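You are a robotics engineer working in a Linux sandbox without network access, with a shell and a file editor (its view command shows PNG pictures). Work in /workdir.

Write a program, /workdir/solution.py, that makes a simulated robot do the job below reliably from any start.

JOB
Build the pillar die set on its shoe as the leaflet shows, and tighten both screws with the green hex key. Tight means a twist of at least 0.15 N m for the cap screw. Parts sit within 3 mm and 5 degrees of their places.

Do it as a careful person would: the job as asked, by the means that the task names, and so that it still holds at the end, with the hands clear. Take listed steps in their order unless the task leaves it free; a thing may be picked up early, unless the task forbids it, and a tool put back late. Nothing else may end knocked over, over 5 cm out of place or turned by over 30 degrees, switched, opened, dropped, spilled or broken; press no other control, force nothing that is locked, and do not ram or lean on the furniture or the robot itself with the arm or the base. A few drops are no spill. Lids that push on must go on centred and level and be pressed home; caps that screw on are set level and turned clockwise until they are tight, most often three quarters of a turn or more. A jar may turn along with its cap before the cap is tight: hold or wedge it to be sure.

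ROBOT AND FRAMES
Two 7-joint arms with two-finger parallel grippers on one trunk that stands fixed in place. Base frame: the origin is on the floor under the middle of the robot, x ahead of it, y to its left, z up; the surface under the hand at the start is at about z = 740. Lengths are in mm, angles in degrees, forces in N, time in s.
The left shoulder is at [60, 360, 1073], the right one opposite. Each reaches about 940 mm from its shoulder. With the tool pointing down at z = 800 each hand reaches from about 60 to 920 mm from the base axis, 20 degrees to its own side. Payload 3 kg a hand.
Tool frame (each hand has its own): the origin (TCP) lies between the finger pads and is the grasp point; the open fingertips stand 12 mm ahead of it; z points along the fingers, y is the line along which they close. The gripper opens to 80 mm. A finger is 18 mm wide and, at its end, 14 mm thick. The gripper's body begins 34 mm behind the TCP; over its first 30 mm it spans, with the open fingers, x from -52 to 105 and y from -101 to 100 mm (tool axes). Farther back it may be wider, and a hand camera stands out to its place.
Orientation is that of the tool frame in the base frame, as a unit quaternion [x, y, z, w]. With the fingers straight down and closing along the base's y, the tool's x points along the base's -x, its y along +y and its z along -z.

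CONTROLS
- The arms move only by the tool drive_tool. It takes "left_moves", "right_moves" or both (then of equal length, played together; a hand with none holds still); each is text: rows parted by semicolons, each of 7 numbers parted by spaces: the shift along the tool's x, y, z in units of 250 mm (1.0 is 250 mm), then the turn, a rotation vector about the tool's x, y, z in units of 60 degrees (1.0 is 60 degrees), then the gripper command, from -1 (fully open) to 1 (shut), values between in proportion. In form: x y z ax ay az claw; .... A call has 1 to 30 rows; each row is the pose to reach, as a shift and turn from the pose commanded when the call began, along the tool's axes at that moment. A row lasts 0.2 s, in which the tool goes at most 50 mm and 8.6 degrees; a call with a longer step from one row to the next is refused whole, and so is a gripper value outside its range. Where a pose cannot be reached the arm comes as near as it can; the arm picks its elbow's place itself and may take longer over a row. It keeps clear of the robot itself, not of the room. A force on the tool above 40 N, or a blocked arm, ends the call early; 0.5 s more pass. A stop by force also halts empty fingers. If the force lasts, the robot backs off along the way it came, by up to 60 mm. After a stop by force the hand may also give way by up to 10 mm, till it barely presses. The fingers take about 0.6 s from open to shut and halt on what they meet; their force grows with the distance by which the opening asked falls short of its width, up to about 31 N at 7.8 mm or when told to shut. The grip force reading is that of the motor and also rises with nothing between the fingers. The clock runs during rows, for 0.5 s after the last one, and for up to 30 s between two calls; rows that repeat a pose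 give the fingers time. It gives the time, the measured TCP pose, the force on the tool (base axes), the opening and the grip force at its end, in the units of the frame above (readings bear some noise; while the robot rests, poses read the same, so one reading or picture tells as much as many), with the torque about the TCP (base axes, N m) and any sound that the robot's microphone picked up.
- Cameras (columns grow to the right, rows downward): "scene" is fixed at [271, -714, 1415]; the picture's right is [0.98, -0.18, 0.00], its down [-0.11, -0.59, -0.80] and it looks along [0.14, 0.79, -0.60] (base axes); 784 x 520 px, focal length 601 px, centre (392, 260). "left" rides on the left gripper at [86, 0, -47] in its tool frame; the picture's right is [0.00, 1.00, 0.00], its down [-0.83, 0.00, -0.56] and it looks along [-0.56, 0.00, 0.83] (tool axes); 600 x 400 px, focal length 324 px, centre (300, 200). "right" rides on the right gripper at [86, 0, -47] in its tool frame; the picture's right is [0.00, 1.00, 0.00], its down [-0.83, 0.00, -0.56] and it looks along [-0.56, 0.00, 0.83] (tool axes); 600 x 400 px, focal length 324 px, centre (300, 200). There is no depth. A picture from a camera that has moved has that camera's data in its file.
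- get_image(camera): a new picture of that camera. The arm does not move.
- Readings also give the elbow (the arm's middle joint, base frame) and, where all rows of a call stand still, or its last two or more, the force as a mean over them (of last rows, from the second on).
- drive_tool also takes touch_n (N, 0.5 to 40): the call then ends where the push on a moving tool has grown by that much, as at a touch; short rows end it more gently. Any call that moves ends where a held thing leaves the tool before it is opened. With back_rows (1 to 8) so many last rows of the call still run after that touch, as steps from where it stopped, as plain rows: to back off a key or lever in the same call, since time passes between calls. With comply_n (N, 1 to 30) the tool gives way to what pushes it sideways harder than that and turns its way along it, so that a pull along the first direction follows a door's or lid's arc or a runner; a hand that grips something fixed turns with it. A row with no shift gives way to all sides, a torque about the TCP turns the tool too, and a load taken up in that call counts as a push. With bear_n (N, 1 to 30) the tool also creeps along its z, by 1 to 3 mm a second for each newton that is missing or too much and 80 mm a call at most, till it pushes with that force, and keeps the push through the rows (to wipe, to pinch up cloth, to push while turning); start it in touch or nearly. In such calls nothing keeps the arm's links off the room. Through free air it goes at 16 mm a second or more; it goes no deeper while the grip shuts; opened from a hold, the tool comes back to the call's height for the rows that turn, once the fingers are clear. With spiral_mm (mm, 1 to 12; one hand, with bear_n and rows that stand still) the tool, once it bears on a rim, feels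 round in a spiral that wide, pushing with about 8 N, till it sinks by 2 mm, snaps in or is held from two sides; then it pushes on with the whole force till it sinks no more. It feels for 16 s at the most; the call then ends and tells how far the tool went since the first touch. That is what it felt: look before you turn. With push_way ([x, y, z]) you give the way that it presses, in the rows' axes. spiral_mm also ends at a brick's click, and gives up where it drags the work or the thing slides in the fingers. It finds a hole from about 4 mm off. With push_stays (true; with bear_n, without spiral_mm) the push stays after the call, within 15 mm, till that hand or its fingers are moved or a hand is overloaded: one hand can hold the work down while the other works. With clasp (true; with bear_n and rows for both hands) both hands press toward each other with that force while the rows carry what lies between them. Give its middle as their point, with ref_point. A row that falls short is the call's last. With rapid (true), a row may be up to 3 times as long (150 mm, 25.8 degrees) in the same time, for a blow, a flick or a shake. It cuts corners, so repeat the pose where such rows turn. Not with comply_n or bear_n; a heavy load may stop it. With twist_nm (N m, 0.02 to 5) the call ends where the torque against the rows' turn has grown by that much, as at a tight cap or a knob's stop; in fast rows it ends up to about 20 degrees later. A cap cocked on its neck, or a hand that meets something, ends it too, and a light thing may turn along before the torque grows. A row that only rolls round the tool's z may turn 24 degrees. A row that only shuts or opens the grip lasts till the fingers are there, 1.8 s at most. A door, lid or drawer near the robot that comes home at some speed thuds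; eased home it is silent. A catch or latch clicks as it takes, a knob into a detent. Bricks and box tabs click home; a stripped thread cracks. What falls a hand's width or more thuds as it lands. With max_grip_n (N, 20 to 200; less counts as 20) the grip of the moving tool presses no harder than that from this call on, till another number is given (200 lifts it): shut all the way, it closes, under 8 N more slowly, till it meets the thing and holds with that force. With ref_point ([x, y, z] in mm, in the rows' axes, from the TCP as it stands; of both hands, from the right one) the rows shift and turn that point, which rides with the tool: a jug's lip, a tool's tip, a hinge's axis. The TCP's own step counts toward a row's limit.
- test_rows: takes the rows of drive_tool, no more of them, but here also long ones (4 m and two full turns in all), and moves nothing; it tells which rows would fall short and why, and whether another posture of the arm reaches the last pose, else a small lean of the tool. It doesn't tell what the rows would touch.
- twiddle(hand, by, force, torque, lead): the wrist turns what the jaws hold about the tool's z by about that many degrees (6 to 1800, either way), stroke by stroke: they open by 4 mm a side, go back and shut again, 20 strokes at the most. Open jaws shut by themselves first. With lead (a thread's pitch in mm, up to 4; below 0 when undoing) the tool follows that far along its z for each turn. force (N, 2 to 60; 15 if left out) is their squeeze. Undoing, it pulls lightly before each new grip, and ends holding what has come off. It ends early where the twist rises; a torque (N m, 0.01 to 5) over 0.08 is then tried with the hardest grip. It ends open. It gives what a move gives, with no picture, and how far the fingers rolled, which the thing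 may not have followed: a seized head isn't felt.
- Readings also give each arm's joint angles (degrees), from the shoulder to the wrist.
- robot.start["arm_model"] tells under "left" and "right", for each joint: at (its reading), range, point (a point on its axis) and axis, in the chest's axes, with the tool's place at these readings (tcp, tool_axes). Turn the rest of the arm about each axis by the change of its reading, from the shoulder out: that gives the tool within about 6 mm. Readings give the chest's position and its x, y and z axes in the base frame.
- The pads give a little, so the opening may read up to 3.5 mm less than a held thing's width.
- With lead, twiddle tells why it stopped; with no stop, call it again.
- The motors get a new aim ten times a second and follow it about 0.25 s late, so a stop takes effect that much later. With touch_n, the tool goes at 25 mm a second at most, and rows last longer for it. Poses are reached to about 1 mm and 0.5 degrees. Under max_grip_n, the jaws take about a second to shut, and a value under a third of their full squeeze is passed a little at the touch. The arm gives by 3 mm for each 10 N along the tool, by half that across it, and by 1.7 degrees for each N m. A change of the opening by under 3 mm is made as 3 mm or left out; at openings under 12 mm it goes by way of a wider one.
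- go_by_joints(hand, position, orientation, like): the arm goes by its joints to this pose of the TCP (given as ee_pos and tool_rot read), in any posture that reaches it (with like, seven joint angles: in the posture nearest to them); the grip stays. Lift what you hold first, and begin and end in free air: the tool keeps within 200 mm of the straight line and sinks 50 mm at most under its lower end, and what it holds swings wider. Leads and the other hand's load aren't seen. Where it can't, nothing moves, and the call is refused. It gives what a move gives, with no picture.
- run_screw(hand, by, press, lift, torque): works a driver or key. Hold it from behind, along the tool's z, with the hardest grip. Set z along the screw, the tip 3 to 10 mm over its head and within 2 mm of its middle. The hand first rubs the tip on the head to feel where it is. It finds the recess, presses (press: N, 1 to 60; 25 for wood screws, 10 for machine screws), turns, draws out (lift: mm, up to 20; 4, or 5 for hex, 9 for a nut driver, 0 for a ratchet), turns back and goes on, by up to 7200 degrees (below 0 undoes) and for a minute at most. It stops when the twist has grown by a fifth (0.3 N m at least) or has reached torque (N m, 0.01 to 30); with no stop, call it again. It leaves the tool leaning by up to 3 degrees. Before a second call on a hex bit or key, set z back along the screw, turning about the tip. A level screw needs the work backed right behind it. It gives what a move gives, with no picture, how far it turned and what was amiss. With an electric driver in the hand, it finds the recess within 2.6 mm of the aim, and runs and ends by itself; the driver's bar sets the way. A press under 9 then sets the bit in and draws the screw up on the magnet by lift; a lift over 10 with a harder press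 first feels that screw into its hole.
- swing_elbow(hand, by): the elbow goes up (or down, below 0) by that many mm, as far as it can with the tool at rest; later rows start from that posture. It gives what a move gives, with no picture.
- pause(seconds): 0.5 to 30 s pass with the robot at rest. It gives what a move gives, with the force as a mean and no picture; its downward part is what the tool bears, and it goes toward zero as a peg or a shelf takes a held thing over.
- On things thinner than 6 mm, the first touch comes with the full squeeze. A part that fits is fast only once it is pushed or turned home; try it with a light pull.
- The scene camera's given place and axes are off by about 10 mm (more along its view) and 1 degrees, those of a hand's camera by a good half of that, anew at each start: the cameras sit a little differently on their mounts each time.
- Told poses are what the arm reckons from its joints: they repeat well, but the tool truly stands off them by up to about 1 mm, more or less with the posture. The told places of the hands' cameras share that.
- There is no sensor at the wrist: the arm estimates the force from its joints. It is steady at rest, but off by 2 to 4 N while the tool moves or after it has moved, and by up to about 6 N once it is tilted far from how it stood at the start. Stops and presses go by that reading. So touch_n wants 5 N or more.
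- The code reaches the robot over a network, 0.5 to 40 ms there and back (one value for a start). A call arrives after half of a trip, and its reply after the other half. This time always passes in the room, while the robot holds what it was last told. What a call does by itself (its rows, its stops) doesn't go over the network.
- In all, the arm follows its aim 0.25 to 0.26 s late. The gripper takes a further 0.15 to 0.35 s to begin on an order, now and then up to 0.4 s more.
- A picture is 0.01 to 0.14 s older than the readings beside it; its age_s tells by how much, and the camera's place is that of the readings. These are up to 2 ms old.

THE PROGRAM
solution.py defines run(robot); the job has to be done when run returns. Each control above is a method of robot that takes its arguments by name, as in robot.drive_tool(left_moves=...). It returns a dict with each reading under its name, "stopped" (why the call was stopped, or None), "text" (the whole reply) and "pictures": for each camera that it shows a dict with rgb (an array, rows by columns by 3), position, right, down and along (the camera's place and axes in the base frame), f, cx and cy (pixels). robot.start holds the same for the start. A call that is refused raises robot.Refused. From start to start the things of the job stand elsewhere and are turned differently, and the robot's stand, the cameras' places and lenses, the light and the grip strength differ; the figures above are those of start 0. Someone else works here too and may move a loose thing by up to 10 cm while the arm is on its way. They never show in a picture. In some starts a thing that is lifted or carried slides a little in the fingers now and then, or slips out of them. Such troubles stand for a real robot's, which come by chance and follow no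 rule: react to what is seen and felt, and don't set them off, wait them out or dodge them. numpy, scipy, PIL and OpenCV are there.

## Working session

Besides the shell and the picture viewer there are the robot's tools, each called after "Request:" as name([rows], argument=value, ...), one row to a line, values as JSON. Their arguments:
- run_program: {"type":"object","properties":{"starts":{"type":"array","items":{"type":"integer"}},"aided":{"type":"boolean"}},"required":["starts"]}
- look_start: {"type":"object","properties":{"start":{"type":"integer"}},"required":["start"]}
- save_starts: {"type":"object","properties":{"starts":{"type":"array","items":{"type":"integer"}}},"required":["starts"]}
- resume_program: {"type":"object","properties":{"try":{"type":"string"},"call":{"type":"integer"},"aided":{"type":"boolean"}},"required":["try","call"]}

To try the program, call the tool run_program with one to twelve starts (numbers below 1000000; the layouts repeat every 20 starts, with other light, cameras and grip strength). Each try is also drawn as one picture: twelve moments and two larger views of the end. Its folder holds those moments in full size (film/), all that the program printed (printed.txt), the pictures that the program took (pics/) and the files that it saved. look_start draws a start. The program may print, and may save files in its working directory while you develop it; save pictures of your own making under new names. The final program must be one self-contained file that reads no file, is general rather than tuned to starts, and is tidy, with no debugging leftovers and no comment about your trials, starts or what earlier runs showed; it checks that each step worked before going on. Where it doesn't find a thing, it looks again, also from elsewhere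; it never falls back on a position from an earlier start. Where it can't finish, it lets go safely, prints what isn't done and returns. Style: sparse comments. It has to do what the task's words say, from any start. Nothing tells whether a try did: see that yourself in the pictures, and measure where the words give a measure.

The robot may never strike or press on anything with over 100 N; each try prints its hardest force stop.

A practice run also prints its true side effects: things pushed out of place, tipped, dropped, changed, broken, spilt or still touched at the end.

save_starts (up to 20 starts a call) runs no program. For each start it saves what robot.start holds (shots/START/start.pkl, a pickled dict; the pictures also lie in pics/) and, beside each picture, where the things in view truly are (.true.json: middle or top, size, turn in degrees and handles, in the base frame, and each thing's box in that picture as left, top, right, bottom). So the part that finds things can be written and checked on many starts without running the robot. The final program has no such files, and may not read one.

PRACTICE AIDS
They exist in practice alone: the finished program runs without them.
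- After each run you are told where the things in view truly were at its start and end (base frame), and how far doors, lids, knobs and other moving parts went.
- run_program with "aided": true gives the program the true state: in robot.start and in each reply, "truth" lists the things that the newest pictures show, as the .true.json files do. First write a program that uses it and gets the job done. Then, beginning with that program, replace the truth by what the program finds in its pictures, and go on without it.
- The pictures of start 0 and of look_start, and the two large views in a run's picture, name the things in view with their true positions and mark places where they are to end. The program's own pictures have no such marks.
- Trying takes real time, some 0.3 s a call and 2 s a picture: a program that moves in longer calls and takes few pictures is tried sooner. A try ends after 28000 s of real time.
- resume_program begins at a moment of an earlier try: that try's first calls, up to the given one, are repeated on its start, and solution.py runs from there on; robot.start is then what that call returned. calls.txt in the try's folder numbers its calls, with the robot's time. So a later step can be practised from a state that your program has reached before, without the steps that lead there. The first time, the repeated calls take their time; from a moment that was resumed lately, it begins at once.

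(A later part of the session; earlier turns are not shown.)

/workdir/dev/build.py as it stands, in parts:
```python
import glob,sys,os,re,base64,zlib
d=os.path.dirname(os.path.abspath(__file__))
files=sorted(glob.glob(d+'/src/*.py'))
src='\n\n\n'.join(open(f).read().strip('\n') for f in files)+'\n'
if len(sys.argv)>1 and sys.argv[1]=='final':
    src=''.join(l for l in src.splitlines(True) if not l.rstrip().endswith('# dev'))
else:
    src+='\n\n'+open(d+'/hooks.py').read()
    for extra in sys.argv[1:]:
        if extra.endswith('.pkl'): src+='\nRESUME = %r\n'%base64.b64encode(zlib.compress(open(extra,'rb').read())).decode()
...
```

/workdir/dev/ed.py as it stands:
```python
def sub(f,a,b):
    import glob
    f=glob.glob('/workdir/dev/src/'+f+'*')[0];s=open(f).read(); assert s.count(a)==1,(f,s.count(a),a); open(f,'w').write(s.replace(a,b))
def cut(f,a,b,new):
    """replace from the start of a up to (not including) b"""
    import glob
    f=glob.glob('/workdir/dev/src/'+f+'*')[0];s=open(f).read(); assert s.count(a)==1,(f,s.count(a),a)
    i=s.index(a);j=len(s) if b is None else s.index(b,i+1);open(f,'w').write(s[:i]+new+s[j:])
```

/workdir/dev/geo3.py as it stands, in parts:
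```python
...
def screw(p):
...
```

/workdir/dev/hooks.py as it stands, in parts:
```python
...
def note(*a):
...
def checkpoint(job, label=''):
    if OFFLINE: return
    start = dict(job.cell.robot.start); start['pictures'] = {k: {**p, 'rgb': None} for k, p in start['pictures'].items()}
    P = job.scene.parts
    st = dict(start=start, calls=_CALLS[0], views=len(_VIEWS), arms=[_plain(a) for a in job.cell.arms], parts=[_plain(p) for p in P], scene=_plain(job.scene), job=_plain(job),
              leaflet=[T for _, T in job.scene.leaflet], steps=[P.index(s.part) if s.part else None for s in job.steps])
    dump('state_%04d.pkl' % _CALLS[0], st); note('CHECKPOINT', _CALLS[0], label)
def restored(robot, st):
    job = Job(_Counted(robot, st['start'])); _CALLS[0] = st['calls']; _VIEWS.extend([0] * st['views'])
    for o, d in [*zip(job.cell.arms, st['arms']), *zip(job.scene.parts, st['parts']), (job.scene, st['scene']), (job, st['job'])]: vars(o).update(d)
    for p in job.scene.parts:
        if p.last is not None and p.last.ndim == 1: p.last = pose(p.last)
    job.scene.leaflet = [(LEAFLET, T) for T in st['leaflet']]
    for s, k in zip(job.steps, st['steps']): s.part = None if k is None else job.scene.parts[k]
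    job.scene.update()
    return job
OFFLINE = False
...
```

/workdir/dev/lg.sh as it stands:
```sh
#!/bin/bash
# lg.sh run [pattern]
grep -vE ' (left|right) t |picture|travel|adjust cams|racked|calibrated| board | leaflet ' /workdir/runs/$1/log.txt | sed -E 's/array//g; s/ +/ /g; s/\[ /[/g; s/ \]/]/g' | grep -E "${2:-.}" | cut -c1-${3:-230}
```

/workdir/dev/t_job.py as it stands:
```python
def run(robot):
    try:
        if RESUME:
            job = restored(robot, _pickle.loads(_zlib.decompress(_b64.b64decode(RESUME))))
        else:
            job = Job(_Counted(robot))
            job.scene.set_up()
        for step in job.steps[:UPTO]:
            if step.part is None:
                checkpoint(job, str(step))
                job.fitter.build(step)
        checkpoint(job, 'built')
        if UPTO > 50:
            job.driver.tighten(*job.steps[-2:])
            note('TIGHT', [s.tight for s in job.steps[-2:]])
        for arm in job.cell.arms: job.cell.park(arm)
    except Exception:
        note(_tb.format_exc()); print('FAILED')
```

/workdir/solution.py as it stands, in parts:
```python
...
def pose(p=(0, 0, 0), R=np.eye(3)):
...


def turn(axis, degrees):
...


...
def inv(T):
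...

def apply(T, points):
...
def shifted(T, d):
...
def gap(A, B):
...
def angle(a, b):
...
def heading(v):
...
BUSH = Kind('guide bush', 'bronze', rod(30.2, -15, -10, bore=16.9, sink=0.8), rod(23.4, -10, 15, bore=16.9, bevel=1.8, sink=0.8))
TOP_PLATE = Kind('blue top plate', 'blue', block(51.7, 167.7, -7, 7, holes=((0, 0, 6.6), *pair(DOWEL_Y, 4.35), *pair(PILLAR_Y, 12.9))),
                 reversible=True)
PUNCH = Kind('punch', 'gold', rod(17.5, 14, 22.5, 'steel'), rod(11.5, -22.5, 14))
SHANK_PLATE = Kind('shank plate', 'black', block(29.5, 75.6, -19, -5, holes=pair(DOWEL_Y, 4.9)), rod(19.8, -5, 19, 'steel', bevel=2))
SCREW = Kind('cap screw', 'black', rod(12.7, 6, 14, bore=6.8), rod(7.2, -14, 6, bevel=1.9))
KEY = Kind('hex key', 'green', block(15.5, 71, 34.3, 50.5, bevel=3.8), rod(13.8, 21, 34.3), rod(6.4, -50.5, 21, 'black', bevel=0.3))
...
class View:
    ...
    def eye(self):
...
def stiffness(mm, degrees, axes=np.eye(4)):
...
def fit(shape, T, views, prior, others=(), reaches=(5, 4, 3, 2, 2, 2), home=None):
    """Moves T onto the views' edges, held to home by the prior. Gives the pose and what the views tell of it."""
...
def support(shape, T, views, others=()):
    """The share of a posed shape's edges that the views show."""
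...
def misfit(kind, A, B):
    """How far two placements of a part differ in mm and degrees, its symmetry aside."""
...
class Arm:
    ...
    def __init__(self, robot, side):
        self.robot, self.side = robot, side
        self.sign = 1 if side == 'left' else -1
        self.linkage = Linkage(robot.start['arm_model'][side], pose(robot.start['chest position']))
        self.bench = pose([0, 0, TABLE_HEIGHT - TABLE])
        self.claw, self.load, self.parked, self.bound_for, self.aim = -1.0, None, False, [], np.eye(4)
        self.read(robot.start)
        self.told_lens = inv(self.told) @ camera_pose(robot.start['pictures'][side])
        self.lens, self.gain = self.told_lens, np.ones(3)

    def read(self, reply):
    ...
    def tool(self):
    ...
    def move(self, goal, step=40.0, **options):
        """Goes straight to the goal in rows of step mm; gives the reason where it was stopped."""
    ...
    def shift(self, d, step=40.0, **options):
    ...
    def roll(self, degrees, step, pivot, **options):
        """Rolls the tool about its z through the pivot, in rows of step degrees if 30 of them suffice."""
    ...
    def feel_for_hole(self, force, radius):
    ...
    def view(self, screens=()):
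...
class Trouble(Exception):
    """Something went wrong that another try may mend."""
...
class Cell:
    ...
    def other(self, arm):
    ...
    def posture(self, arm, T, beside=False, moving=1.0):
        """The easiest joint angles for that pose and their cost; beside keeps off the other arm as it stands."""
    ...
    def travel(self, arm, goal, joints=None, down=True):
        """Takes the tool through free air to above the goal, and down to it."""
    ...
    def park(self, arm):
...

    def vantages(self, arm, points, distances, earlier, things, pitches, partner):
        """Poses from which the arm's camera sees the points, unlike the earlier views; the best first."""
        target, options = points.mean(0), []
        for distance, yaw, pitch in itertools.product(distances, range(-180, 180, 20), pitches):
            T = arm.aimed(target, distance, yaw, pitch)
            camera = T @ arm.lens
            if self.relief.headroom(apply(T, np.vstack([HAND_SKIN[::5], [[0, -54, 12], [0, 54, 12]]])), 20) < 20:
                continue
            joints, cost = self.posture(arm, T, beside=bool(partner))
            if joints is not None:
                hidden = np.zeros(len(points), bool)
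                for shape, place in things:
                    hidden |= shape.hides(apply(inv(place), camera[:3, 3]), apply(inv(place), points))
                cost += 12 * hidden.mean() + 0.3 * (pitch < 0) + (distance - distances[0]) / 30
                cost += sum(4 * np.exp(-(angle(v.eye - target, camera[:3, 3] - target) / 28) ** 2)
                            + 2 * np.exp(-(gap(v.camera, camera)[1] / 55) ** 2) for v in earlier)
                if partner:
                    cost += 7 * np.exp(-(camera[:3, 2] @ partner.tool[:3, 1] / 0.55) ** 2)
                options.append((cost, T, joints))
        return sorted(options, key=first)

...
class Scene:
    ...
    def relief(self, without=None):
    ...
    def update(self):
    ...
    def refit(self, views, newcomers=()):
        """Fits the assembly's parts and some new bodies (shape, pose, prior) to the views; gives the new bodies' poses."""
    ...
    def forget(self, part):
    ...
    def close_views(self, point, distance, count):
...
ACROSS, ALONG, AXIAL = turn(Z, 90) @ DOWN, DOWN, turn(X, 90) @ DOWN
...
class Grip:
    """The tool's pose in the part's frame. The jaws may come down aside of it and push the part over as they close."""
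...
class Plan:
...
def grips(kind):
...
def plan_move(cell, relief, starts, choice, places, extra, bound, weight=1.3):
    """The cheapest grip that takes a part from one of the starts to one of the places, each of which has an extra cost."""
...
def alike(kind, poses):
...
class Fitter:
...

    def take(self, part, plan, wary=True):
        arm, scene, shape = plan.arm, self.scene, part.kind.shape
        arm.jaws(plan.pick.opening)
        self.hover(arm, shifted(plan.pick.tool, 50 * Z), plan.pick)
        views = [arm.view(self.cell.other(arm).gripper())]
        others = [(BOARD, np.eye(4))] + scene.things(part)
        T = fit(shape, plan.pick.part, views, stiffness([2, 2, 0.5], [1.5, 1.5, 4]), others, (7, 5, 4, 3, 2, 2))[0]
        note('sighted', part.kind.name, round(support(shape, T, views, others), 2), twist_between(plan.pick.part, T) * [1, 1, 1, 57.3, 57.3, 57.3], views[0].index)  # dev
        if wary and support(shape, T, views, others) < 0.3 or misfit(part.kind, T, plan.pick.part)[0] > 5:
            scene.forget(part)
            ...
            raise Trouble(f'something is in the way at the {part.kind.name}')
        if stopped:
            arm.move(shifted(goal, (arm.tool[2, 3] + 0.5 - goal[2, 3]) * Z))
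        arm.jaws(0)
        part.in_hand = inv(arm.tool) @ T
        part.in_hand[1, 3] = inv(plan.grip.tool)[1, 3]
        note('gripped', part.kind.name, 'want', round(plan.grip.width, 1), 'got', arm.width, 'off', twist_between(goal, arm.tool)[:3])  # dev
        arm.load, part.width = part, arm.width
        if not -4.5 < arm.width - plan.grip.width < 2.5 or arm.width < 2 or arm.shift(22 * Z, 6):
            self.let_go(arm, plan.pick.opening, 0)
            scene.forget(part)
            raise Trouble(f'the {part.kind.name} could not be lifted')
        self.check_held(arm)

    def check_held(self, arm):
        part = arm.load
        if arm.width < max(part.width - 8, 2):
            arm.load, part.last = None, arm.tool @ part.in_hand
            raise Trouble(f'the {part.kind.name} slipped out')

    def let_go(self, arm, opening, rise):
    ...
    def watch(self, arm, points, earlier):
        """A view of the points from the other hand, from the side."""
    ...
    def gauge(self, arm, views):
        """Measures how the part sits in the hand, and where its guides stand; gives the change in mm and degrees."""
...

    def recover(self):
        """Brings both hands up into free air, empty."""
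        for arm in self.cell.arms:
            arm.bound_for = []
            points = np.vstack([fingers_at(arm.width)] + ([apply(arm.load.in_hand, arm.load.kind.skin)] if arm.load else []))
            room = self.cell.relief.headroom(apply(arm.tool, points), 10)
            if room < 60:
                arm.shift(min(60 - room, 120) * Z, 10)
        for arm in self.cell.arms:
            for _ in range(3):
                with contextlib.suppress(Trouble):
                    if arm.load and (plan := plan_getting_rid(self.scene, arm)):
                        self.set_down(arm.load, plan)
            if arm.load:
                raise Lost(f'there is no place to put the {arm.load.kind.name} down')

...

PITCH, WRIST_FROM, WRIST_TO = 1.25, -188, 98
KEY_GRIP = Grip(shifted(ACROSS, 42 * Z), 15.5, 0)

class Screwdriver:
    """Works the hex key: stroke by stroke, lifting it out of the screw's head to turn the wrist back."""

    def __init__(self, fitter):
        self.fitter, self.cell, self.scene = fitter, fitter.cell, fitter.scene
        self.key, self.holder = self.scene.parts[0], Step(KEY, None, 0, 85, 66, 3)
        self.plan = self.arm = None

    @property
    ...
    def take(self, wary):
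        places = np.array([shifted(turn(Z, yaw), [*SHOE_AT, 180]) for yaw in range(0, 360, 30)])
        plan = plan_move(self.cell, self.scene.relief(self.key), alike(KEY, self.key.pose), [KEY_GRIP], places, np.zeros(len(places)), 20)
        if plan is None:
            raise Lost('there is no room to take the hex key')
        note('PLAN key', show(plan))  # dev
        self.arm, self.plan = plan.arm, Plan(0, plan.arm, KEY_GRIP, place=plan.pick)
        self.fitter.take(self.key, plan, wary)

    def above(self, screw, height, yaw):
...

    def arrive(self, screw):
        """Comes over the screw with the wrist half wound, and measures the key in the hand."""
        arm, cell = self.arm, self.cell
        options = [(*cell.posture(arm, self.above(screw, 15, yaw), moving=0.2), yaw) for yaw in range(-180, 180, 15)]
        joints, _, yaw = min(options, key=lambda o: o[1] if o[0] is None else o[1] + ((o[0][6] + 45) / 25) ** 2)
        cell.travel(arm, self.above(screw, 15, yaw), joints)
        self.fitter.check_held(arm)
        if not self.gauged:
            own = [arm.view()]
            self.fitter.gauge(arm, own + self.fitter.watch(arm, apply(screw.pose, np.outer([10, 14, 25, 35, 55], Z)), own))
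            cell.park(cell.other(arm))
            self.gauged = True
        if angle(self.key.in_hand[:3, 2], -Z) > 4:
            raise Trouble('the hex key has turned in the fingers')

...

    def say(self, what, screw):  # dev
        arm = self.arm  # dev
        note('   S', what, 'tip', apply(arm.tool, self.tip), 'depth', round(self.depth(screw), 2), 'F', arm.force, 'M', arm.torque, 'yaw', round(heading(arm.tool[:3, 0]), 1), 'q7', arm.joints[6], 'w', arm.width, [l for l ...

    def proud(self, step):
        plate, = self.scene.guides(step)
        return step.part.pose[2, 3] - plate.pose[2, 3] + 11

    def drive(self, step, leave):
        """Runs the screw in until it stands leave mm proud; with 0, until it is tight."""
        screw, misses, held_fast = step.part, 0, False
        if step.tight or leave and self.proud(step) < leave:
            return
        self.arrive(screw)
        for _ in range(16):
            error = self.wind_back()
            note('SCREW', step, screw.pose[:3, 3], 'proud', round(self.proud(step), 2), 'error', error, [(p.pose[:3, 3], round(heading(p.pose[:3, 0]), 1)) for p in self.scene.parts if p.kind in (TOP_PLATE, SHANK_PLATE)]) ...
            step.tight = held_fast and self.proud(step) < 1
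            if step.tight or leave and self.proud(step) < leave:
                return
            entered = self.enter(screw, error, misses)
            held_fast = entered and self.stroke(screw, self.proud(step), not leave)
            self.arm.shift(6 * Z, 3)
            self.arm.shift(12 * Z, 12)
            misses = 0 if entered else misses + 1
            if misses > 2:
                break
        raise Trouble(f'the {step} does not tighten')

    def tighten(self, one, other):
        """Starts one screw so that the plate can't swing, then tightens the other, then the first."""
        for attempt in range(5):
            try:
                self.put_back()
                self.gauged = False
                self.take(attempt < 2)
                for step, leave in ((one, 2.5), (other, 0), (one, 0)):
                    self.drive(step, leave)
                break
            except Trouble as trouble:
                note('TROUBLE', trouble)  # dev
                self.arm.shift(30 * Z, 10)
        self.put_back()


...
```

```bash
cd /workdir/dev; ./lg.sh 015_start0 ' S (slow|eased|proof|rolled|felt)|SCREW|confirm|gauged|Trace|Error|TROUB|TIGHT|lowered|absent' 230 | sed -E "s/ \(right hand\)//; s/the torque grew.*/TW/"; ./lg.sh 015_start0 ' S down| key ' 100 | awk '{printf "%s %s %s %s %s %s %s %s %s %s | ", $3,$4,$5,$6,$7,$8,$9,$10,$11,$12; if (NR%2==0) print ""}'
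```

```text
 51.7 c641 gauged [0.55, 0.62] [0.35 0.33 -0.29 -0.98 0.56 1.24] [-0.0, 0.71] [109, 232]
 68.1 c647 SCREW cap screw on the left [-24.16 27.45 104.6] proud 4.18 error [-0.42 0.13 0.] [(([-24.04, 0.57, 85.16]), 0.1), (([-24.51, -0.02, 111.42]), -0.3)]
 119.4 c650 S rolled on tip [-23.37 26.98 118.21] depth 0.39 F [-0.41 -0.79 5.6] M -0.03 yaw -17.8 q7 -116.0 w 15.6 []
 135.1 c657 SCREW cap screw on the left [-24.08 27.5 104.2] proud 3.79 error [-0.41 0.08 0.] [(([-24.01, 0.91, 85.19]), 0.2), (([-24.31, 0.1 , 111.4]), -0.3)]
 185.8 c660 S rolled on tip [-23.6 27.14 114.62] depth 3.58 F [-0.81 -2.49 8.1] M 0.14 yaw -16.2 q7 -116.8 w 15.6 []
 260.1 c668 SCREW cap screw on the left [-24.27 27.84 103.3] proud 2.92 error [-0.41 0.82 0.] [(([-24.03, 0.98, 85.16]), 0.1), (([-24.46, 0.27, 111.38]), -0.3)]
 320.4 c671 S rolled on tip [-23.7 26.85 117.41] depth -0.11 F [-0.2 -1.1 4.4] M 0.03 yaw -19.3 q7 -114.1 w 15.6 []
 339.2 c678 SCREW cap screw on the left [-24.11 27.55 102.89] proud 2.53 error [-0.53 0.23 0.] [(([-23.95, 1.01, 85.18]), 0.1), (([-24.19, 0.23, 111.37]), -0.4)]
 397.3 c681 S rolled on tip [-23.54 27.33 117.21] depth -0.32 F [-0.01 -1.29 7.6] M 0.03 yaw -16.2 q7 -116.8 w 15.6 []
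 604.0 c682 S felt tip [-23.54 27.2 116.1] depth 0.79 F [3.29 1.01 8.5] M -0.01 yaw -17.4 q7 -115.6 w 15.6 ['the right tool went since the first touch: [-0.9, -1.4, -0.9]']
 623.6 c689 SCREW cap screw on the left [-23.95 27.67 102.48] proud 2.12 error [-0.17 0.29 0.] [(([-23.76, 0.94, 85.18]), 0.0), (([-24.04, 0.35, 111.35]), -0.4)]
 645.9 c697 SCREW cap screw on the right [-23.88 -26.05 104.82] proud 4.45 error [-0.69 -0.38 0.] [(([-23.81, 0.75, 85.17]), 0.0), (([-24.09, 0.37, 111.37]), -0.4)]
 703.2 c700 S rolled on tip [-22.53 -26.74 113.97] depth 4.85 F [0.3 -1.1 3.2] M 0.0 yaw -23.5 q7 -116.0 w 15.6 []
 774.5 c708 SCREW cap screw on the right [-24.17 -25.93 103.42] proud 3.0 error [-0.67 0.08 0.] [(([-23.81, 0.93, 85.12]), 0.0), (([-24.14, 0.74, 111.42]), -0.4)]
 817.3 c711 S rolled on tip [-23.39 -26.79 116.87] depth 0.55 F [-1.01 -1.19 6.9] M 0.13 yaw -23.0 q7 -116.0 w 15.6 []
 835.2 c718 SCREW cap screw on the right [-23.99 -26.02 103.24] proud 2.84 error [-0.4 -0.16 0.] [(([-23.8 , 1.06, 85.13]), 0.1), (([-24.09, 0.48, 111.4]), -0.3)]
 890.8 c721 S rolled on tip [-23.05 -26.75 116.56] depth 0.68 F [0.69 0.11 6.4] M 0.09 yaw -21.5 q7 -117.8 w 15.6 []
1079.0 c722 S felt tip [-23.32 -27.02 115.55] depth 1.69 F [2.69 0.41 6.1] M 0.0 yaw -22.3 q7 -117.1 w 15.6 ['the right tool went since the first touch: [-0.6, -1.2, -1.0]']
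1133.3 c730 SCREW cap screw on the right [-24.46 -26.77 102.61] proud 2.16 error [-0.18 0.42 0.] [(([-24.44, -0.08, 85.13]), -0.0), (([-24.75, -0.29, 111.45]), -0.1)]
1223.3 c740 SCREW cap screw on the right [-24.65 -27.08 101.53] proud 1.05 error [-0.45 0.47 0.] [(([-24.57, -0.32, 85.11]), -0.0), (([-24.97, -0.5 , 111.48]), -0.1)]
1308.2 c744 S slow tip [-21.67 -27.46 108.85] depth 6.68 F [1.69 -1.69 13.7] M 0.07 yaw 123.5 q7 96.5 w 15.6 []
1343.3 c751 SCREW cap screw on the right [-24.72 -27.2 100.57] proud 0.04 error [-0.96 0.72 0.] [(([-24.57, -0.34, 85.1]), 0.0), (([-24.96, -0.48, 111.52]), -0.0)]
1396.2 c754 S rolled on tip [-22.99 -28.19 113.57] depth 1.0 F [-2.21 0.11 6.6] M 0.11 yaw -22.8 q7 -115.3 w 15.6 []
1414.5 c761 SCREW cap screw on the right [-24.51 -27.37 100.32] proud -0.18 error [-1.07 0.56 0.] [(([-24.46, -0.32, 85.13]), 0.1), (([-24.77, -0.78, 111.49]), 0.1)]
1523.0 c764 S slow tip [-23.01 -26.3 107.16] depth 7.16 F [-0.51 -0.69 13.6] M 0.02 yaw 169.4 q7 50.2 w 15.6 []
1556.4 c771 SCREW cap screw on the right [-24.96 -27.72 99.59] proud -0.86 error [-0.86 0.61 0.] [(([-24.78, -0.91, 85.14]), -0.3), (([-25.17, -1.25, 111.45]), -0.3)]
1589.9 c774 S slow tip [-23.48 -28.3 106.96] depth 6.64 F [1.3 -0.7 2.] M -0.06 yaw 5.3 q7 -143.2 w 15.6 ['stopped in row 6: TW
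1597.8 c775 S eased tip [-23.48 -28.11 106.96] depth 6.49 F [1.7 0. 0.7] M 0.05 yaw 11.2 q7 -149.0 w 15.6 []
1619.3 c776 S proof tip [-22.17 -27.59 106.85] depth 6.59 F [0.9 -0.5 1.] M 0.1 yaw 1.6 q7 -139.9 w 15.6 ['stopped in row 8: TW
1658.1 c783 SCREW cap screw on the right [-25.58 -27.47 99.56] proud -0.91 error [0.05 -0.92 0.] [(([-25.37, -0.55, 85.13]), -1.0), (([-25.63, -0.76, 111.47]), -1.0)]
1683.7 c791 SCREW cap screw on the left [-25.03 26.85 102.57] proud 2.11 error [-0.22 -0.34 0.] [(([-25.45, 0.18, 85.14]), -1.1), (([-25.9 , -0.56, 111.46]), -1.1)]
1729.5 c794 S rolled on tip [-23.37 26.55 113.41] depth 3.16 F [1.39 -0.49 6.6] M -0.07 yaw -17.5 q7 -116.1 w 15.6 []
1784.5 c802 SCREW cap screw on the left [-25.07 27.19 101.78] proud 1.35 error [-0.26 0.1 0.] [(([-25.55, 0.52, 85.16]), -1.1), (([-25.97, -0.21, 111.44]), -1.1)]
1858.8 c806 S slow tip [-22.61 27.22 111.4] depth 4.38 F [0.88 -1.29 15.1] M 0.05 yaw 125.9 q7 96.2 w 15.5 []
1883.3 c813 TROUBLE the hex key has slid in the fingers
1896.6 c820 gauged [0.56, 0.73] [0.58 -0.61 -2.54 0.94 1.02 -0.99] [-0.0, 0.94] [106, 288]
1904.3 c825 gauged [0.6, 0.74] [-0.38 0. -0.65 0.3 -0.22 -0.61] [-0.0, 0.93] [106, 294]
1916.0 c827 lowered hex key to 66.5 aim 66.7 F [1.1 0.3 0.6] off [-0.26 -0.27]
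1937.9 c835 confirm hex key 0.74 [101.79 -261.69 66.57] lean [0.1 -0.05] yaw 89.7 profile [(66, 0.74), (67, 0.74), (69, 0.53), (75, 0.35), (80, 0.35)]
1981.2 c853 gauged [0.62, 0.72] [0.09 0.49 -0.62 -0.47 0.69 0.68] [-0.0, 0.72] [108, 231]
1998.7 c859 SCREW cap screw on the left [-24.97 27.25 101.08] proud 0.61 error [-0.51 0.81 0.] [(([-25.38, 0.72, 85.16]), -1.1), (([-25.94, -0.17, 111.47]), -1.2)]
2077.0 c862 S slow tip [-23.01 27.99 110.19] depth 4.89 F [0.88 0.41 15.3] M 0.03 yaw 174.2 q7 49.5 w 15.6 []
2102.5 c869 SCREW cap screw on the left [-25.21 27.09 100.28] proud -0.14 error [-0.26 0.46 0.] [(([-25.57, 0.12, 85.16]), -1.0), (([-26.08, -0.33, 111.42]), -0.9)]
2140.7 c872 S rolled on tip [-24.57 26.97 115.08] depth -0.8 F [0.49 0. 5.] M 0.06 yaw -18.6 q7 -112.6 w 15.6 []
2153.7 c879 SCREW cap screw on the left [-25.1 26.9 100.05] proud -0.38 error [0.79 -0.44 0.] [(([-25.58, 0.36, 85.15]), -0.9), (([-25.89, -0.49, 111.43]), -1.0)]
2194.0 c882 S rolled on tip [-25.07 27.85 114.77] depth -0.72 F [0.09 0.11 6.8] M 0.01 yaw -13.7 q7 -117.5 w 15.6 []
2336.2 c883 S felt tip [-28.31 26.05 109.12] depth 4.93 F [2.79 1.41 8.2] M -0.03 yaw -12.6 q7 -117.2 w 15.6 ['the right tool went since the first touch: [-5.7, -2.1, -5.6]']
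2375.1 c884 S slow tip [-27.73 27.05 108.47] depth 5.58 F [1.3 0.7 -0.1] M 0.01 yaw -113.4 q7 -19.0 w 15.6 ['stopped in row 14: TW
2383.4 c885 S eased tip [-27.16 27.05 108.37] depth 5.34 F [3.4 0.9 0.9] M -0.07 yaw -107.2 q7 -24.9 w 15.6 []
2398.6 c886 S proof tip [-26.57 27.33 108.58] depth 5.13 F [-0.1 0.2 1.3] M 0.09 yaw -112.2 q7 -19.6 w 15.6 ['stopped in row 5: TW
2419.7 c893 SCREW cap screw on the left [-25.17 26.74 99.63] proud -0.81 error [-0.62 0.8 0.] [(([-25.89, 0.18, 85.14]), -1.4), (([-26.32, -0.86, 111.44]), -1.4)]
2440.7 c901 gauged [0.68, 0.71] [-0.38 -0.62 -1.36 0.27 0.35 -0.65] [-0.0, 0.93] [107, 288]
2454.0 c904 lowered hex key to 66.5 aim 66.4 F [1.7 0.1 0.9] off [1.03 -0.11]
2476.2 c912 confirm hex key 0.49 [102.29 -262.85 66.82] lean [0.56 -1.29] yaw 89.9 profile [(67, 0.49), (67, 0.48), (71, 0.31), (74, 0.25), (80, 0.21)]
2476.7 c912 TIGHT [True, True]
PLAN key 0.4 r g0.0 w16 pick 0.1 -1/-180 o30 | sighted hex key 0.68 [0.13 0.18 -0.3 -0.26 0.39 -0.15] | 
gripped hex key want 15.5 got 15.6 off [0.06 -0.05 | key 0.6 [0.13 -0.39 -0.3]      | 
S down tip [-23.23 27.31 118.71] depth -0.11 F [0.4 | key 0.59 [0.07 -0.33 -0.29]      | 
S down tip [-23.51 27.81 118.51] depth -0.31 F [1.6 | key 0.57 [0.25 -0.49 -0.27]      | 
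S down tip [-23.22 27.4 117.8] depth -0.5 F [0.5 | key 0.57 [0.19 -0.42 -0.27]      | 
S down tip [-22.98 27.8 117.4] depth -0.51 F [-0.1 | key 0.53 [0.19 -0.34 -0.28]      | 
key 0.59 [-0.13 -0.38 -0.36]      | S down tip [-22.75 -26.04 118.06] depth 0.76 F [0.7 | 
key 0.59 [0.11 -0.42 -0.4]      | S down tip [-22.78 -26.37 117.16] depth 0.26 F [1.1 | 
key 0.59 [-0.03 -0.22 -0.45]      | S down tip [-22.86 -25.9 116.75] depth 0.49 F [-0.61 | 
key 0.57 [0.06 0.1 -0.29]      | S down tip [-23.51 -27.29 114.86] depth 1.75 F [-0.01 | 
key 0.59 [0.16 -0.35 -0.2]      | S down tip [-23.45 -27.39 114.06] depth 1.48 F [1.1 | 
key 0.42 [0.16 -0.99 -0.25]      | S down tip [-23.67 -27.81 113.96] depth 0.61 F [1.5 | 
key 0.52 [0.14 -1.09 -0.15]      | S down tip [-23.36 -28.54 112.66] depth 1.66 F [-0.71 | 
key 0.45 [0.16 -0.89 -0.16]      | S down tip [-24.76 -28.82 111.05] depth 2.54 F [0.9 | 
key 0.5 [0.03 0.1 -0.09]      | key 0.44 [-0.12 0.12 -0.06]      | 
S down tip [-24.49 27.5 115.2] depth 1.37 F [0.39 | key 0.51 [0.09 0.09 -0.12]      | 
S down tip [-24.35 27.63 112.8] depth 2.98 F [0.69 | key 0.37 [-0.12 -1.27 -0.29]      | 
TROUBLE the hex key has slid in the fingers  | lowered hex key to 66.5 aim 66.7 F [1.1 0.3 | 
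confirm hex key 0.74 [101.79 -261.69 66.57] lean [0.1 -0.05] | PLAN key 0.3 r g0.0 w16 pick 0.0 -0/ 180 | 
sighted hex key 0.66 [0.15 0.02 -0.17 0.27 0.55 -0.02] | gripped hex key want 15.5 got 15.6 off [-0.25 0.05 | 
key 0.57 [0.42 -0.61 -0.18]      | S down tip [-24.17 26.65 111.58] depth 3.5 F [0.4 | 
key 0.43 [0.28 -0.29 -0.15]      | S down tip [-24.6 27.03 115.27] depth -0.99 F [1.6 | 
key 0.42 [0.12 1.02 -0.32]      | S down tip [-25.86 26.88 114.87] depth -0.83 F [2.3 | 
key 0.45 [0.21 -1.05 -0.19]      | lowered hex key to 66.5 aim 66.4 F [1.7 0.1 | 
confirm hex key 0.49 [102.29 -262.85 66.82] lean [0.56 -1.29] | 
```

View /workdir/runs/015_start0/film.png

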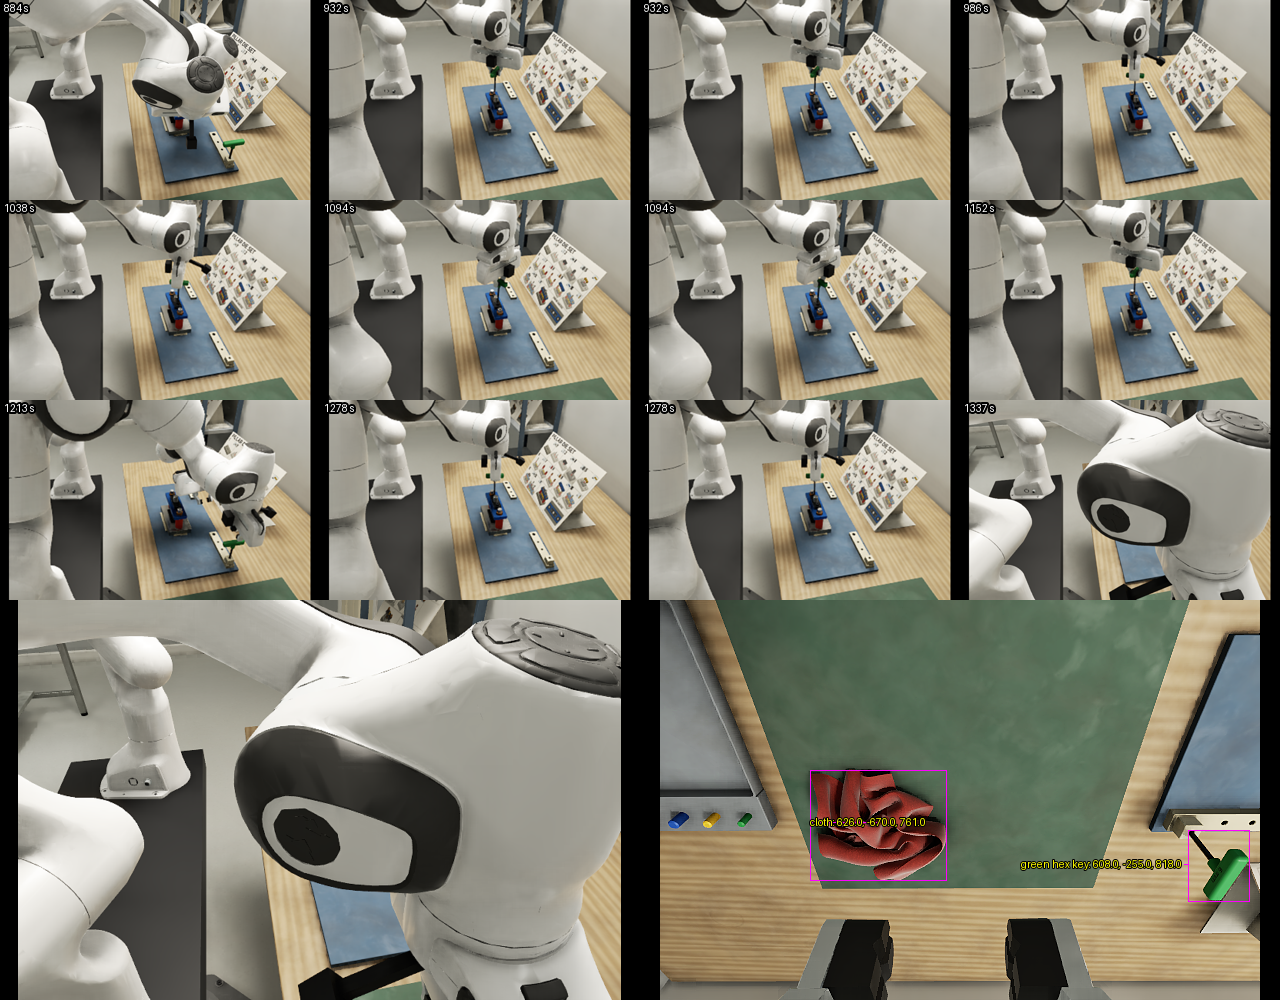

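```bash
cd /workdir/dev && python3 - <<'E'
from ed import *
cut('52_','PITCH, WRIST','class Screw','''PITCH, SOCKET_PLAY, WRIST_FROM, WRIST_TO = 1.25, 6, -201, 107
KEY_GRIP = Grip(shifted(ACROSS, 42 * Z), 15.5, 0)


''')
sub('52_',"self.plan = self.arm = None","self.plan = self.arm = self.bias = None")
sub('52_',"self.arm, self.plan = plan.arm, Plan(0, plan.arm, KEY_GRIP, place=plan.pick)","self.arm, self.plan, self.bias = plan.arm, Plan(0, plan.arm, KEY_GRIP, place=plan.pick), None")
cut('52_','    def arrive(','    def say(','''    def seen_in(self, view):
        """The key's pose relative to the camera of the hand that holds it."""
        prior = stiffness([2.5, 0.8, 2.5], [1, 4, 1], self.arm.tool)
        T = fit(KEY.shape, self.arm.tool @ self.key.in_hand, [view], prior, reaches=(8, 6, 4, 3, 2, 2))[0]
        note('   key', round(support(KEY.shape, T, [view]), 2), apply(inv(self.arm.tool) @ T, KEY.bottom * Z), view.index)  # dev
        if support(KEY.shape, T, [view]) < 0.38 or angle(T[:3, 2], -self.arm.tool[:3, 2]) > 4:
            raise Trouble('the hex key has slid in the fingers')
        return inv(view.camera) @ T

    def arrive(self, screw):
        """Comes over the screw with the wrist half wound. With a fresh grip, the other hand helps to measure the key."""
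        arm, cell = self.arm, self.cell
        options = [(*cell.posture(arm, self.above(screw, 30, yaw), moving=0.2), yaw) for yaw in range(-180, 180, 15)]
        joints, _, yaw = min(options, key=lambda o: o[1] if o[0] is None else o[1] + ((o[0][6] + 60) / 25) ** 2)
        cell.travel(arm, self.above(screw, 30, yaw), joints)
        self.fitter.check_held(arm)
        if self.bias is None:
            own = arm.view()
            alone = self.seen_in(own)
            self.fitter.gauge(arm, [own] + self.fitter.watch(arm, apply(screw.pose, np.outer([10, 14, 45, 55, 70], Z)), [own]))
            self.bias = inv(own.camera @ alone) @ arm.tool @ self.key.in_hand
            note('   bias', self.bias[:3, 3], apply(self.bias, KEY.bottom * Z) - KEY.bottom * Z)  # dev
            cell.park(cell.other(arm))

    def wind_back(self, engaged):
        """Turns the wrist back by whole sixths of a turn, with a view before and after. Gives how far the arm misjudges the tip's place."""
        arm, key = self.arm, self.key
        before = arm.view([(KEY.shape, arm.tool @ key.in_hand)])
        play = SOCKET_PLAY * engaged
        arm.roll(-max((arm.joints[6] - WRIST_FROM - play + 3) // 60, 0) * 60 - play, 23, self.tip)
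        after = arm.view()
        self.fitter.check_held(arm)
        key.in_hand = arm.lens @ self.seen_in(after) @ self.bias
        after.screens.append((KEY.shape, arm.tool @ key.in_hand))
        self.scene.refit([before, after])
        return apply(after.camera @ inv(arm.lens), self.tip) - apply(arm.tool, self.tip)

    def depth(self, screw):
        return apply(screw.pose, SCREW.top * Z)[2] - apply(self.arm.tool, self.tip)[2]

    def enter(self, screw, error, feel):
        """Tries the tip in the screw's head, turned a little further each time; tells whether it went in."""
        arm, yaw = self.arm, heading(-self.arm.tool[:3, 0])
        for twist in (0, 20, 40):
            if twist:
                arm.shift(3 * Z, 3)
            arm.move(shifted(self.above(screw, 2.5, yaw - twist), -error), 10, touch_n=None if twist else 8)
            arm.move(shifted(self.above(screw, -4, yaw - twist), -error), 1.2, touch_n=7)
            self.say('down %d' % twist, screw)  # dev
            if self.depth(screw) < 1.8 and feel and twist == 40:
                arm.feel_for_hole(8, 2)
                self.say('felt', screw)  # dev
            if self.depth(screw) >= 1.8:
                return True
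        return False

    def stroke(self, screw, proud, to_the_end):
        """Turns as far as the wrist goes, slowly where the head nears the plate; tells whether the screw came tight."""
        arm, start = self.arm, self.arm.joints[6]
        free = np.clip((proud - 0.8) * 360 / PITCH, 0, WRIST_TO - start)
        stopped = free > 30 and arm.roll(free, 23, self.tip, bear_n=6, twist_nm=0.5)
        self.say('fast', screw)  # dev
        if to_the_end and not stopped and WRIST_TO - arm.joints[6] > 30:
            stopped = arm.roll(min(WRIST_TO - arm.joints[6], 246), 8.4, self.tip, bear_n=7, twist_nm=0.35)
            self.say('slow', screw)  # dev
        screw.pose = shifted(screw.pose, -Z * PITCH * (arm.joints[6] - start) / 360)
        if not stopped:
            return False
        arm.roll(-6, 3, self.tip)
        stopped = arm.roll(min(30, WRIST_TO + 6 - arm.joints[6]), 2, self.tip, bear_n=7, twist_nm=0.35)
        self.say('proof', screw)  # dev
        arm.roll(-4, 2, self.tip)
        return bool(stopped) and self.depth(screw) > 1.8

''')
sub('52_',"plate.pose[2, 3] + 11","plate.pose[2, 3] + 11.8")
cut('52_','        screw, misses, held_fast','    def tighten(','''        screw, misses, entered, held_fast = step.part, 0, False, False
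        if step.tight or leave and self.proud(step) < leave:
            return
        self.arrive(screw)
        for _ in range(14):
            error = self.wind_back(entered)
            note('SCREW', step, screw.pose[:3, 3], 'proud', round(self.proud(step), 2), 'error', error, [(p.pose[:3, 3], round(heading(p.pose[:3, 0]), 1)) for p in self.scene.parts if p.kind in (TOP_PLATE, SHANK_PLATE)])  # dev
            step.tight = held_fast and self.proud(step) < 1
            if step.tight or leave and self.proud(step) < leave:
                return
            entered = self.enter(screw, error, misses)
            held_fast = entered and self.stroke(screw, self.proud(step), not leave)
            self.arm.shift(7 * Z, 3)
            self.arm.shift(27 * Z, 27)
            misses = 0 if entered else misses + 1
            if misses > 1:
                break
        raise Trouble(f'the {step} does not tighten')

''')
sub('52_',"                self.gauged = False\n","")
sub('52_',"((one, 2.5), (other","((one, 3.3), (other")
sub('52_',"self.take(attempt < 2)","self.take(attempt < 2)")
sub('52_',"for attempt in range(5):","for attempt in range(7):")
sub('52_',"10, touch_n=None if twist else 8)","10)")
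# grasp / take
sub('50_',"    def take(self, part, plan, wary=True):\n","    def grasp(self, part, plan, wary):\n")
cut('50_',"        if not -4.5 < arm.width","    def check_held","""        return -4.5 < arm.width - plan.grip.width < 2.5 and arm.width > 2

    def take(self, part, plan, wary):
        if not self.grasp(part, plan, wary) or plan.arm.shift(22 * Z, 6):
            self.let_go(plan.arm, plan.pick.opening, 0)
            self.scene.forget(part)
            raise Trouble(f'the {part.kind.name} could not be lifted')
        self.check_held(plan.arm)

""")
sub('50_',"    def recover(self):",'''    def square_up(self, step):
        """Draws the screwed-up plates back to the middle, where the tightening has pushed them round."""
        scene, plate = self.scene, step.part
        home = shifted(scene.shoe, (plate.pose[2, 3] - scene.shoe[2, 3]) * Z)
        for _ in range(3):
            note('SQUARE', misfit(plate.kind, plate.pose, home), [(p.kind.name[-6:], p.pose[:3, 3]) for p in scene.parts if p.kind in (BUSH, TOP_PLATE, SCREW)])  # dev
            choice = [grip for grip in grips(plate.kind) if grip.width > 25 and not grip.aside]
            starts, was = alike(plate.kind, plate.pose), plate.pose
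            plan = plan_move(self.cell, scene.relief(plate), starts, choice, starts, np.zeros(len(starts)), 14)
            if plan is None or max(misfit(plate.kind, was, home)) < 1.4:
                return
            try:
                gripped = self.grasp(plate, plan, False)
                change = min((T @ inv(plan.arm.tool @ plate.in_hand) for T in alike(plate.kind, home)), key=lambda T: gap(T, np.eye(4))[1])
                change = shifted(turn(Z, heading(change[:3, 0])), home[:3, 3] - apply(turn(Z, heading(change[:3, 0])), was[:3, 3]))
                if gripped:
                    plan.arm.move(change @ plan.arm.tool, 0.7, touch_n=12)
                    for part in scene.parts:
                        if part.fitted and part.kind in (TOP_PLATE, PUNCH, SCREW):
                            part.pose = change @ part.pose
                    was = change @ was
                self.let_go(plan.arm, plan.pick.opening, 40)
            except Trouble as trouble:
                note('TROUBLE', trouble)  # dev
                self.recover()
            plate.pose, plate.fitted = was, True
            scene.update()
            scene.refit(scene.close_views(was[:3, 3], 200, 2))

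    def recover(self):''')
sub('35_',"        self.read(robot.start)\n","        self.read(robot.start)\n        self.home = self.told\n")
sub('40_',"    def vantages(",'''    def withdraw(self):
        for arm in self.arms:
            with contextlib.suppress(Trouble):
                self.travel(arm, inv(arm.bench) @ arm.home)

    def vantages(''')
s=open('t_job.py').read()
s=s.replace("        for arm in job.cell.arms: job.cell.park(arm)\n","            checkpoint(job, 'tight')\n            job.fitter.square_up(job.steps[-3])\n        job.cell.withdraw()\n").replace("            job.driver.tighten","            if not all(s.tight for s in job.steps[-2:]): job.driver.tighten")
open('t_job.py','w').write(s)
s=open('hooks.py').read()
s=s.replace("steps=[P.index(s.part) if s.part else None for s in job.steps])","steps=[P.index(s.part) if s.part else None for s in job.steps], tight=[s.tight for s in job.steps])")
s=s.replace("    job.scene.update()\n    return job","    for s, k in zip(job.steps, st.get('tight', ())): s.tight = k\n    job.scene.update()\n    return job")
open('hooks.py','w').write(s)
E
python3 build.py t_job.py ../runs/013_start0/state_0623.pkl
cat > names.py <<'E'
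# crude undefined-name check
import ast,builtins,sys,symtable
src=open('/workdir/solution.py').read();top=symtable.symtable(src,'s','exec')
G={s.get_name() for s in top.get_symbols() if s.is_assigned() or s.is_imported() or s.is_namespace()}|set(dir(builtins))
used=set()
def walk(t):
    for s in t.get_symbols():
        if s.is_global() and s.is_referenced():
            used.add(s.get_name())
            if s.get_name() not in G: print('undefined',s.get_name(),t.get_name())
    for c in t.get_children(): walk(c)
walk(top)
tree=ast.parse(src)
attrs={n.attr for n in ast.walk(tree) if isinstance(n,ast.Attribute)};names={n.id for n in ast.walk(tree) if isinstance(n,ast.Name) and isinstance(n.ctx,ast.Load)}
print('unused',[n.name for n in ast.walk(tree) if isinstance(n,(ast.FunctionDef,ast.ClassDef)) and n.name not in attrs|names and not n.name.startswith('__')],[g for g in G-set(dir(builtins)) if g not in names])
E
python3 names.py
```

```text
2094 lines
unused ['run'] ['run']
```

```bash
cd /workdir/dev && python3 - <<'E'
from ed import *
cut('50_',"                change = min((T @","                if gripped:","""                back = turn(Z, 90 - (heading(was[:3, 0]) - heading(home[:3, 0]) + 90) % 180)
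                change = shifted(back, home[:3, 3] - apply(back, was[:3, 3]))
""")
E
python3 build.py t_job.py ../runs/013_start0/state_0623.pkl; sed -i 's/max(misfit(plate.kind, was, home)) < 1.4/max(misfit(plate.kind, was, home)) < (1.4 if _ else 0.1)/' ../solution.py; python3 names.py
```

```text
2094 lines
unused ['run'] ['run']
```

Request:
resume_program(try="013_start0", call=623)

```text
start 0: the program ran to its end; ended at 1240 s after 253 calls; force stops 0; side effects: none; picture: runs/016_start0/film.png
truly, at the start (base frame, mm): guide pillar middle [607.0, 272.0, 809.0], turned -90.0 degrees; dowel middle [607.0, 187.0, 775.0], turned -90.0 degrees; urethane spring middle [551.0, 255.0, 777.0], turned -169.0 degrees; guide bush middle [407.0, 268.0, 767.0], turned -123.0 degrees; guide pillar middle [607.0, 227.0, 809.0], turned -90.0 degrees; dowel middle [607.0, 153.0, 775.0], turned -90.0 degrees; urethane spring middle [487.0, 209.0, 777.0], turned 63.0 degrees; guide bush middle [565.0, 139.0, 767.0], turned -100.0 degrees; die plate middle [372.0, -14.0, 757.0], turned -104.0 degrees; die button middle [387.0, 90.0, 762.0], turned 75.0 degrees; stripper bridge middle [518.0, -290.0, 757.0], turned 58.0 degrees; blue top plate middle [597.0, 10.0, 759.0], turned -90.0 degrees; headed punch middle [387.0, -133.0, 774.0], turned -57.0 degrees; shank plate middle [432.0, -221.0, 771.0], turned -1.0 degrees; cap screw middle [616.0, 121.0, 757.0], turned -75.0 degrees; cap screw middle [627.0, -105.0, 757.0], turned -142.0 degrees
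truly, at the end (base frame, mm): guide pillar middle [480.0, -54.0, 811.0], turned -167.0 degrees; urethane spring middle [481.0, 74.0, 799.0], turned -122.0 degrees; guide bush middle [480.0, -53.0, 839.0], turned 160.0 degrees; guide pillar middle [480.0, 74.0, 811.0], turned -136.0 degrees; urethane spring middle [480.0, -54.0, 799.0], turned -2.0 degrees; guide bush middle [481.0, 75.0, 839.0], turned -70.0 degrees; die plate middle [480.0, 11.0, 780.0], turned 89.0 degrees; die button middle [480.0, 10.0, 784.0], turned -43.0 degrees; stripper bridge middle [480.0, 11.0, 795.0], turned 89.0 degrees; blue top plate middle [480.0, 11.0, 837.0], turned -90.0 degrees; shank plate middle [480.0, 10.0, 863.0], turned 90.0 degrees; cap screw middle [480.0, -16.0, 852.0], turned -52.0 degrees; cap screw middle [480.0, 38.0, 852.0], turned 2.0 degrees; green hex key middle [607.0, -251.0, 818.0], turned 1.0 degrees; die shoe middle [480.0, 10.0, 763.0], turned -90.0 degrees; pillar set board middle [505.0, 10.0, 763.0], turned -90.0 degrees
```

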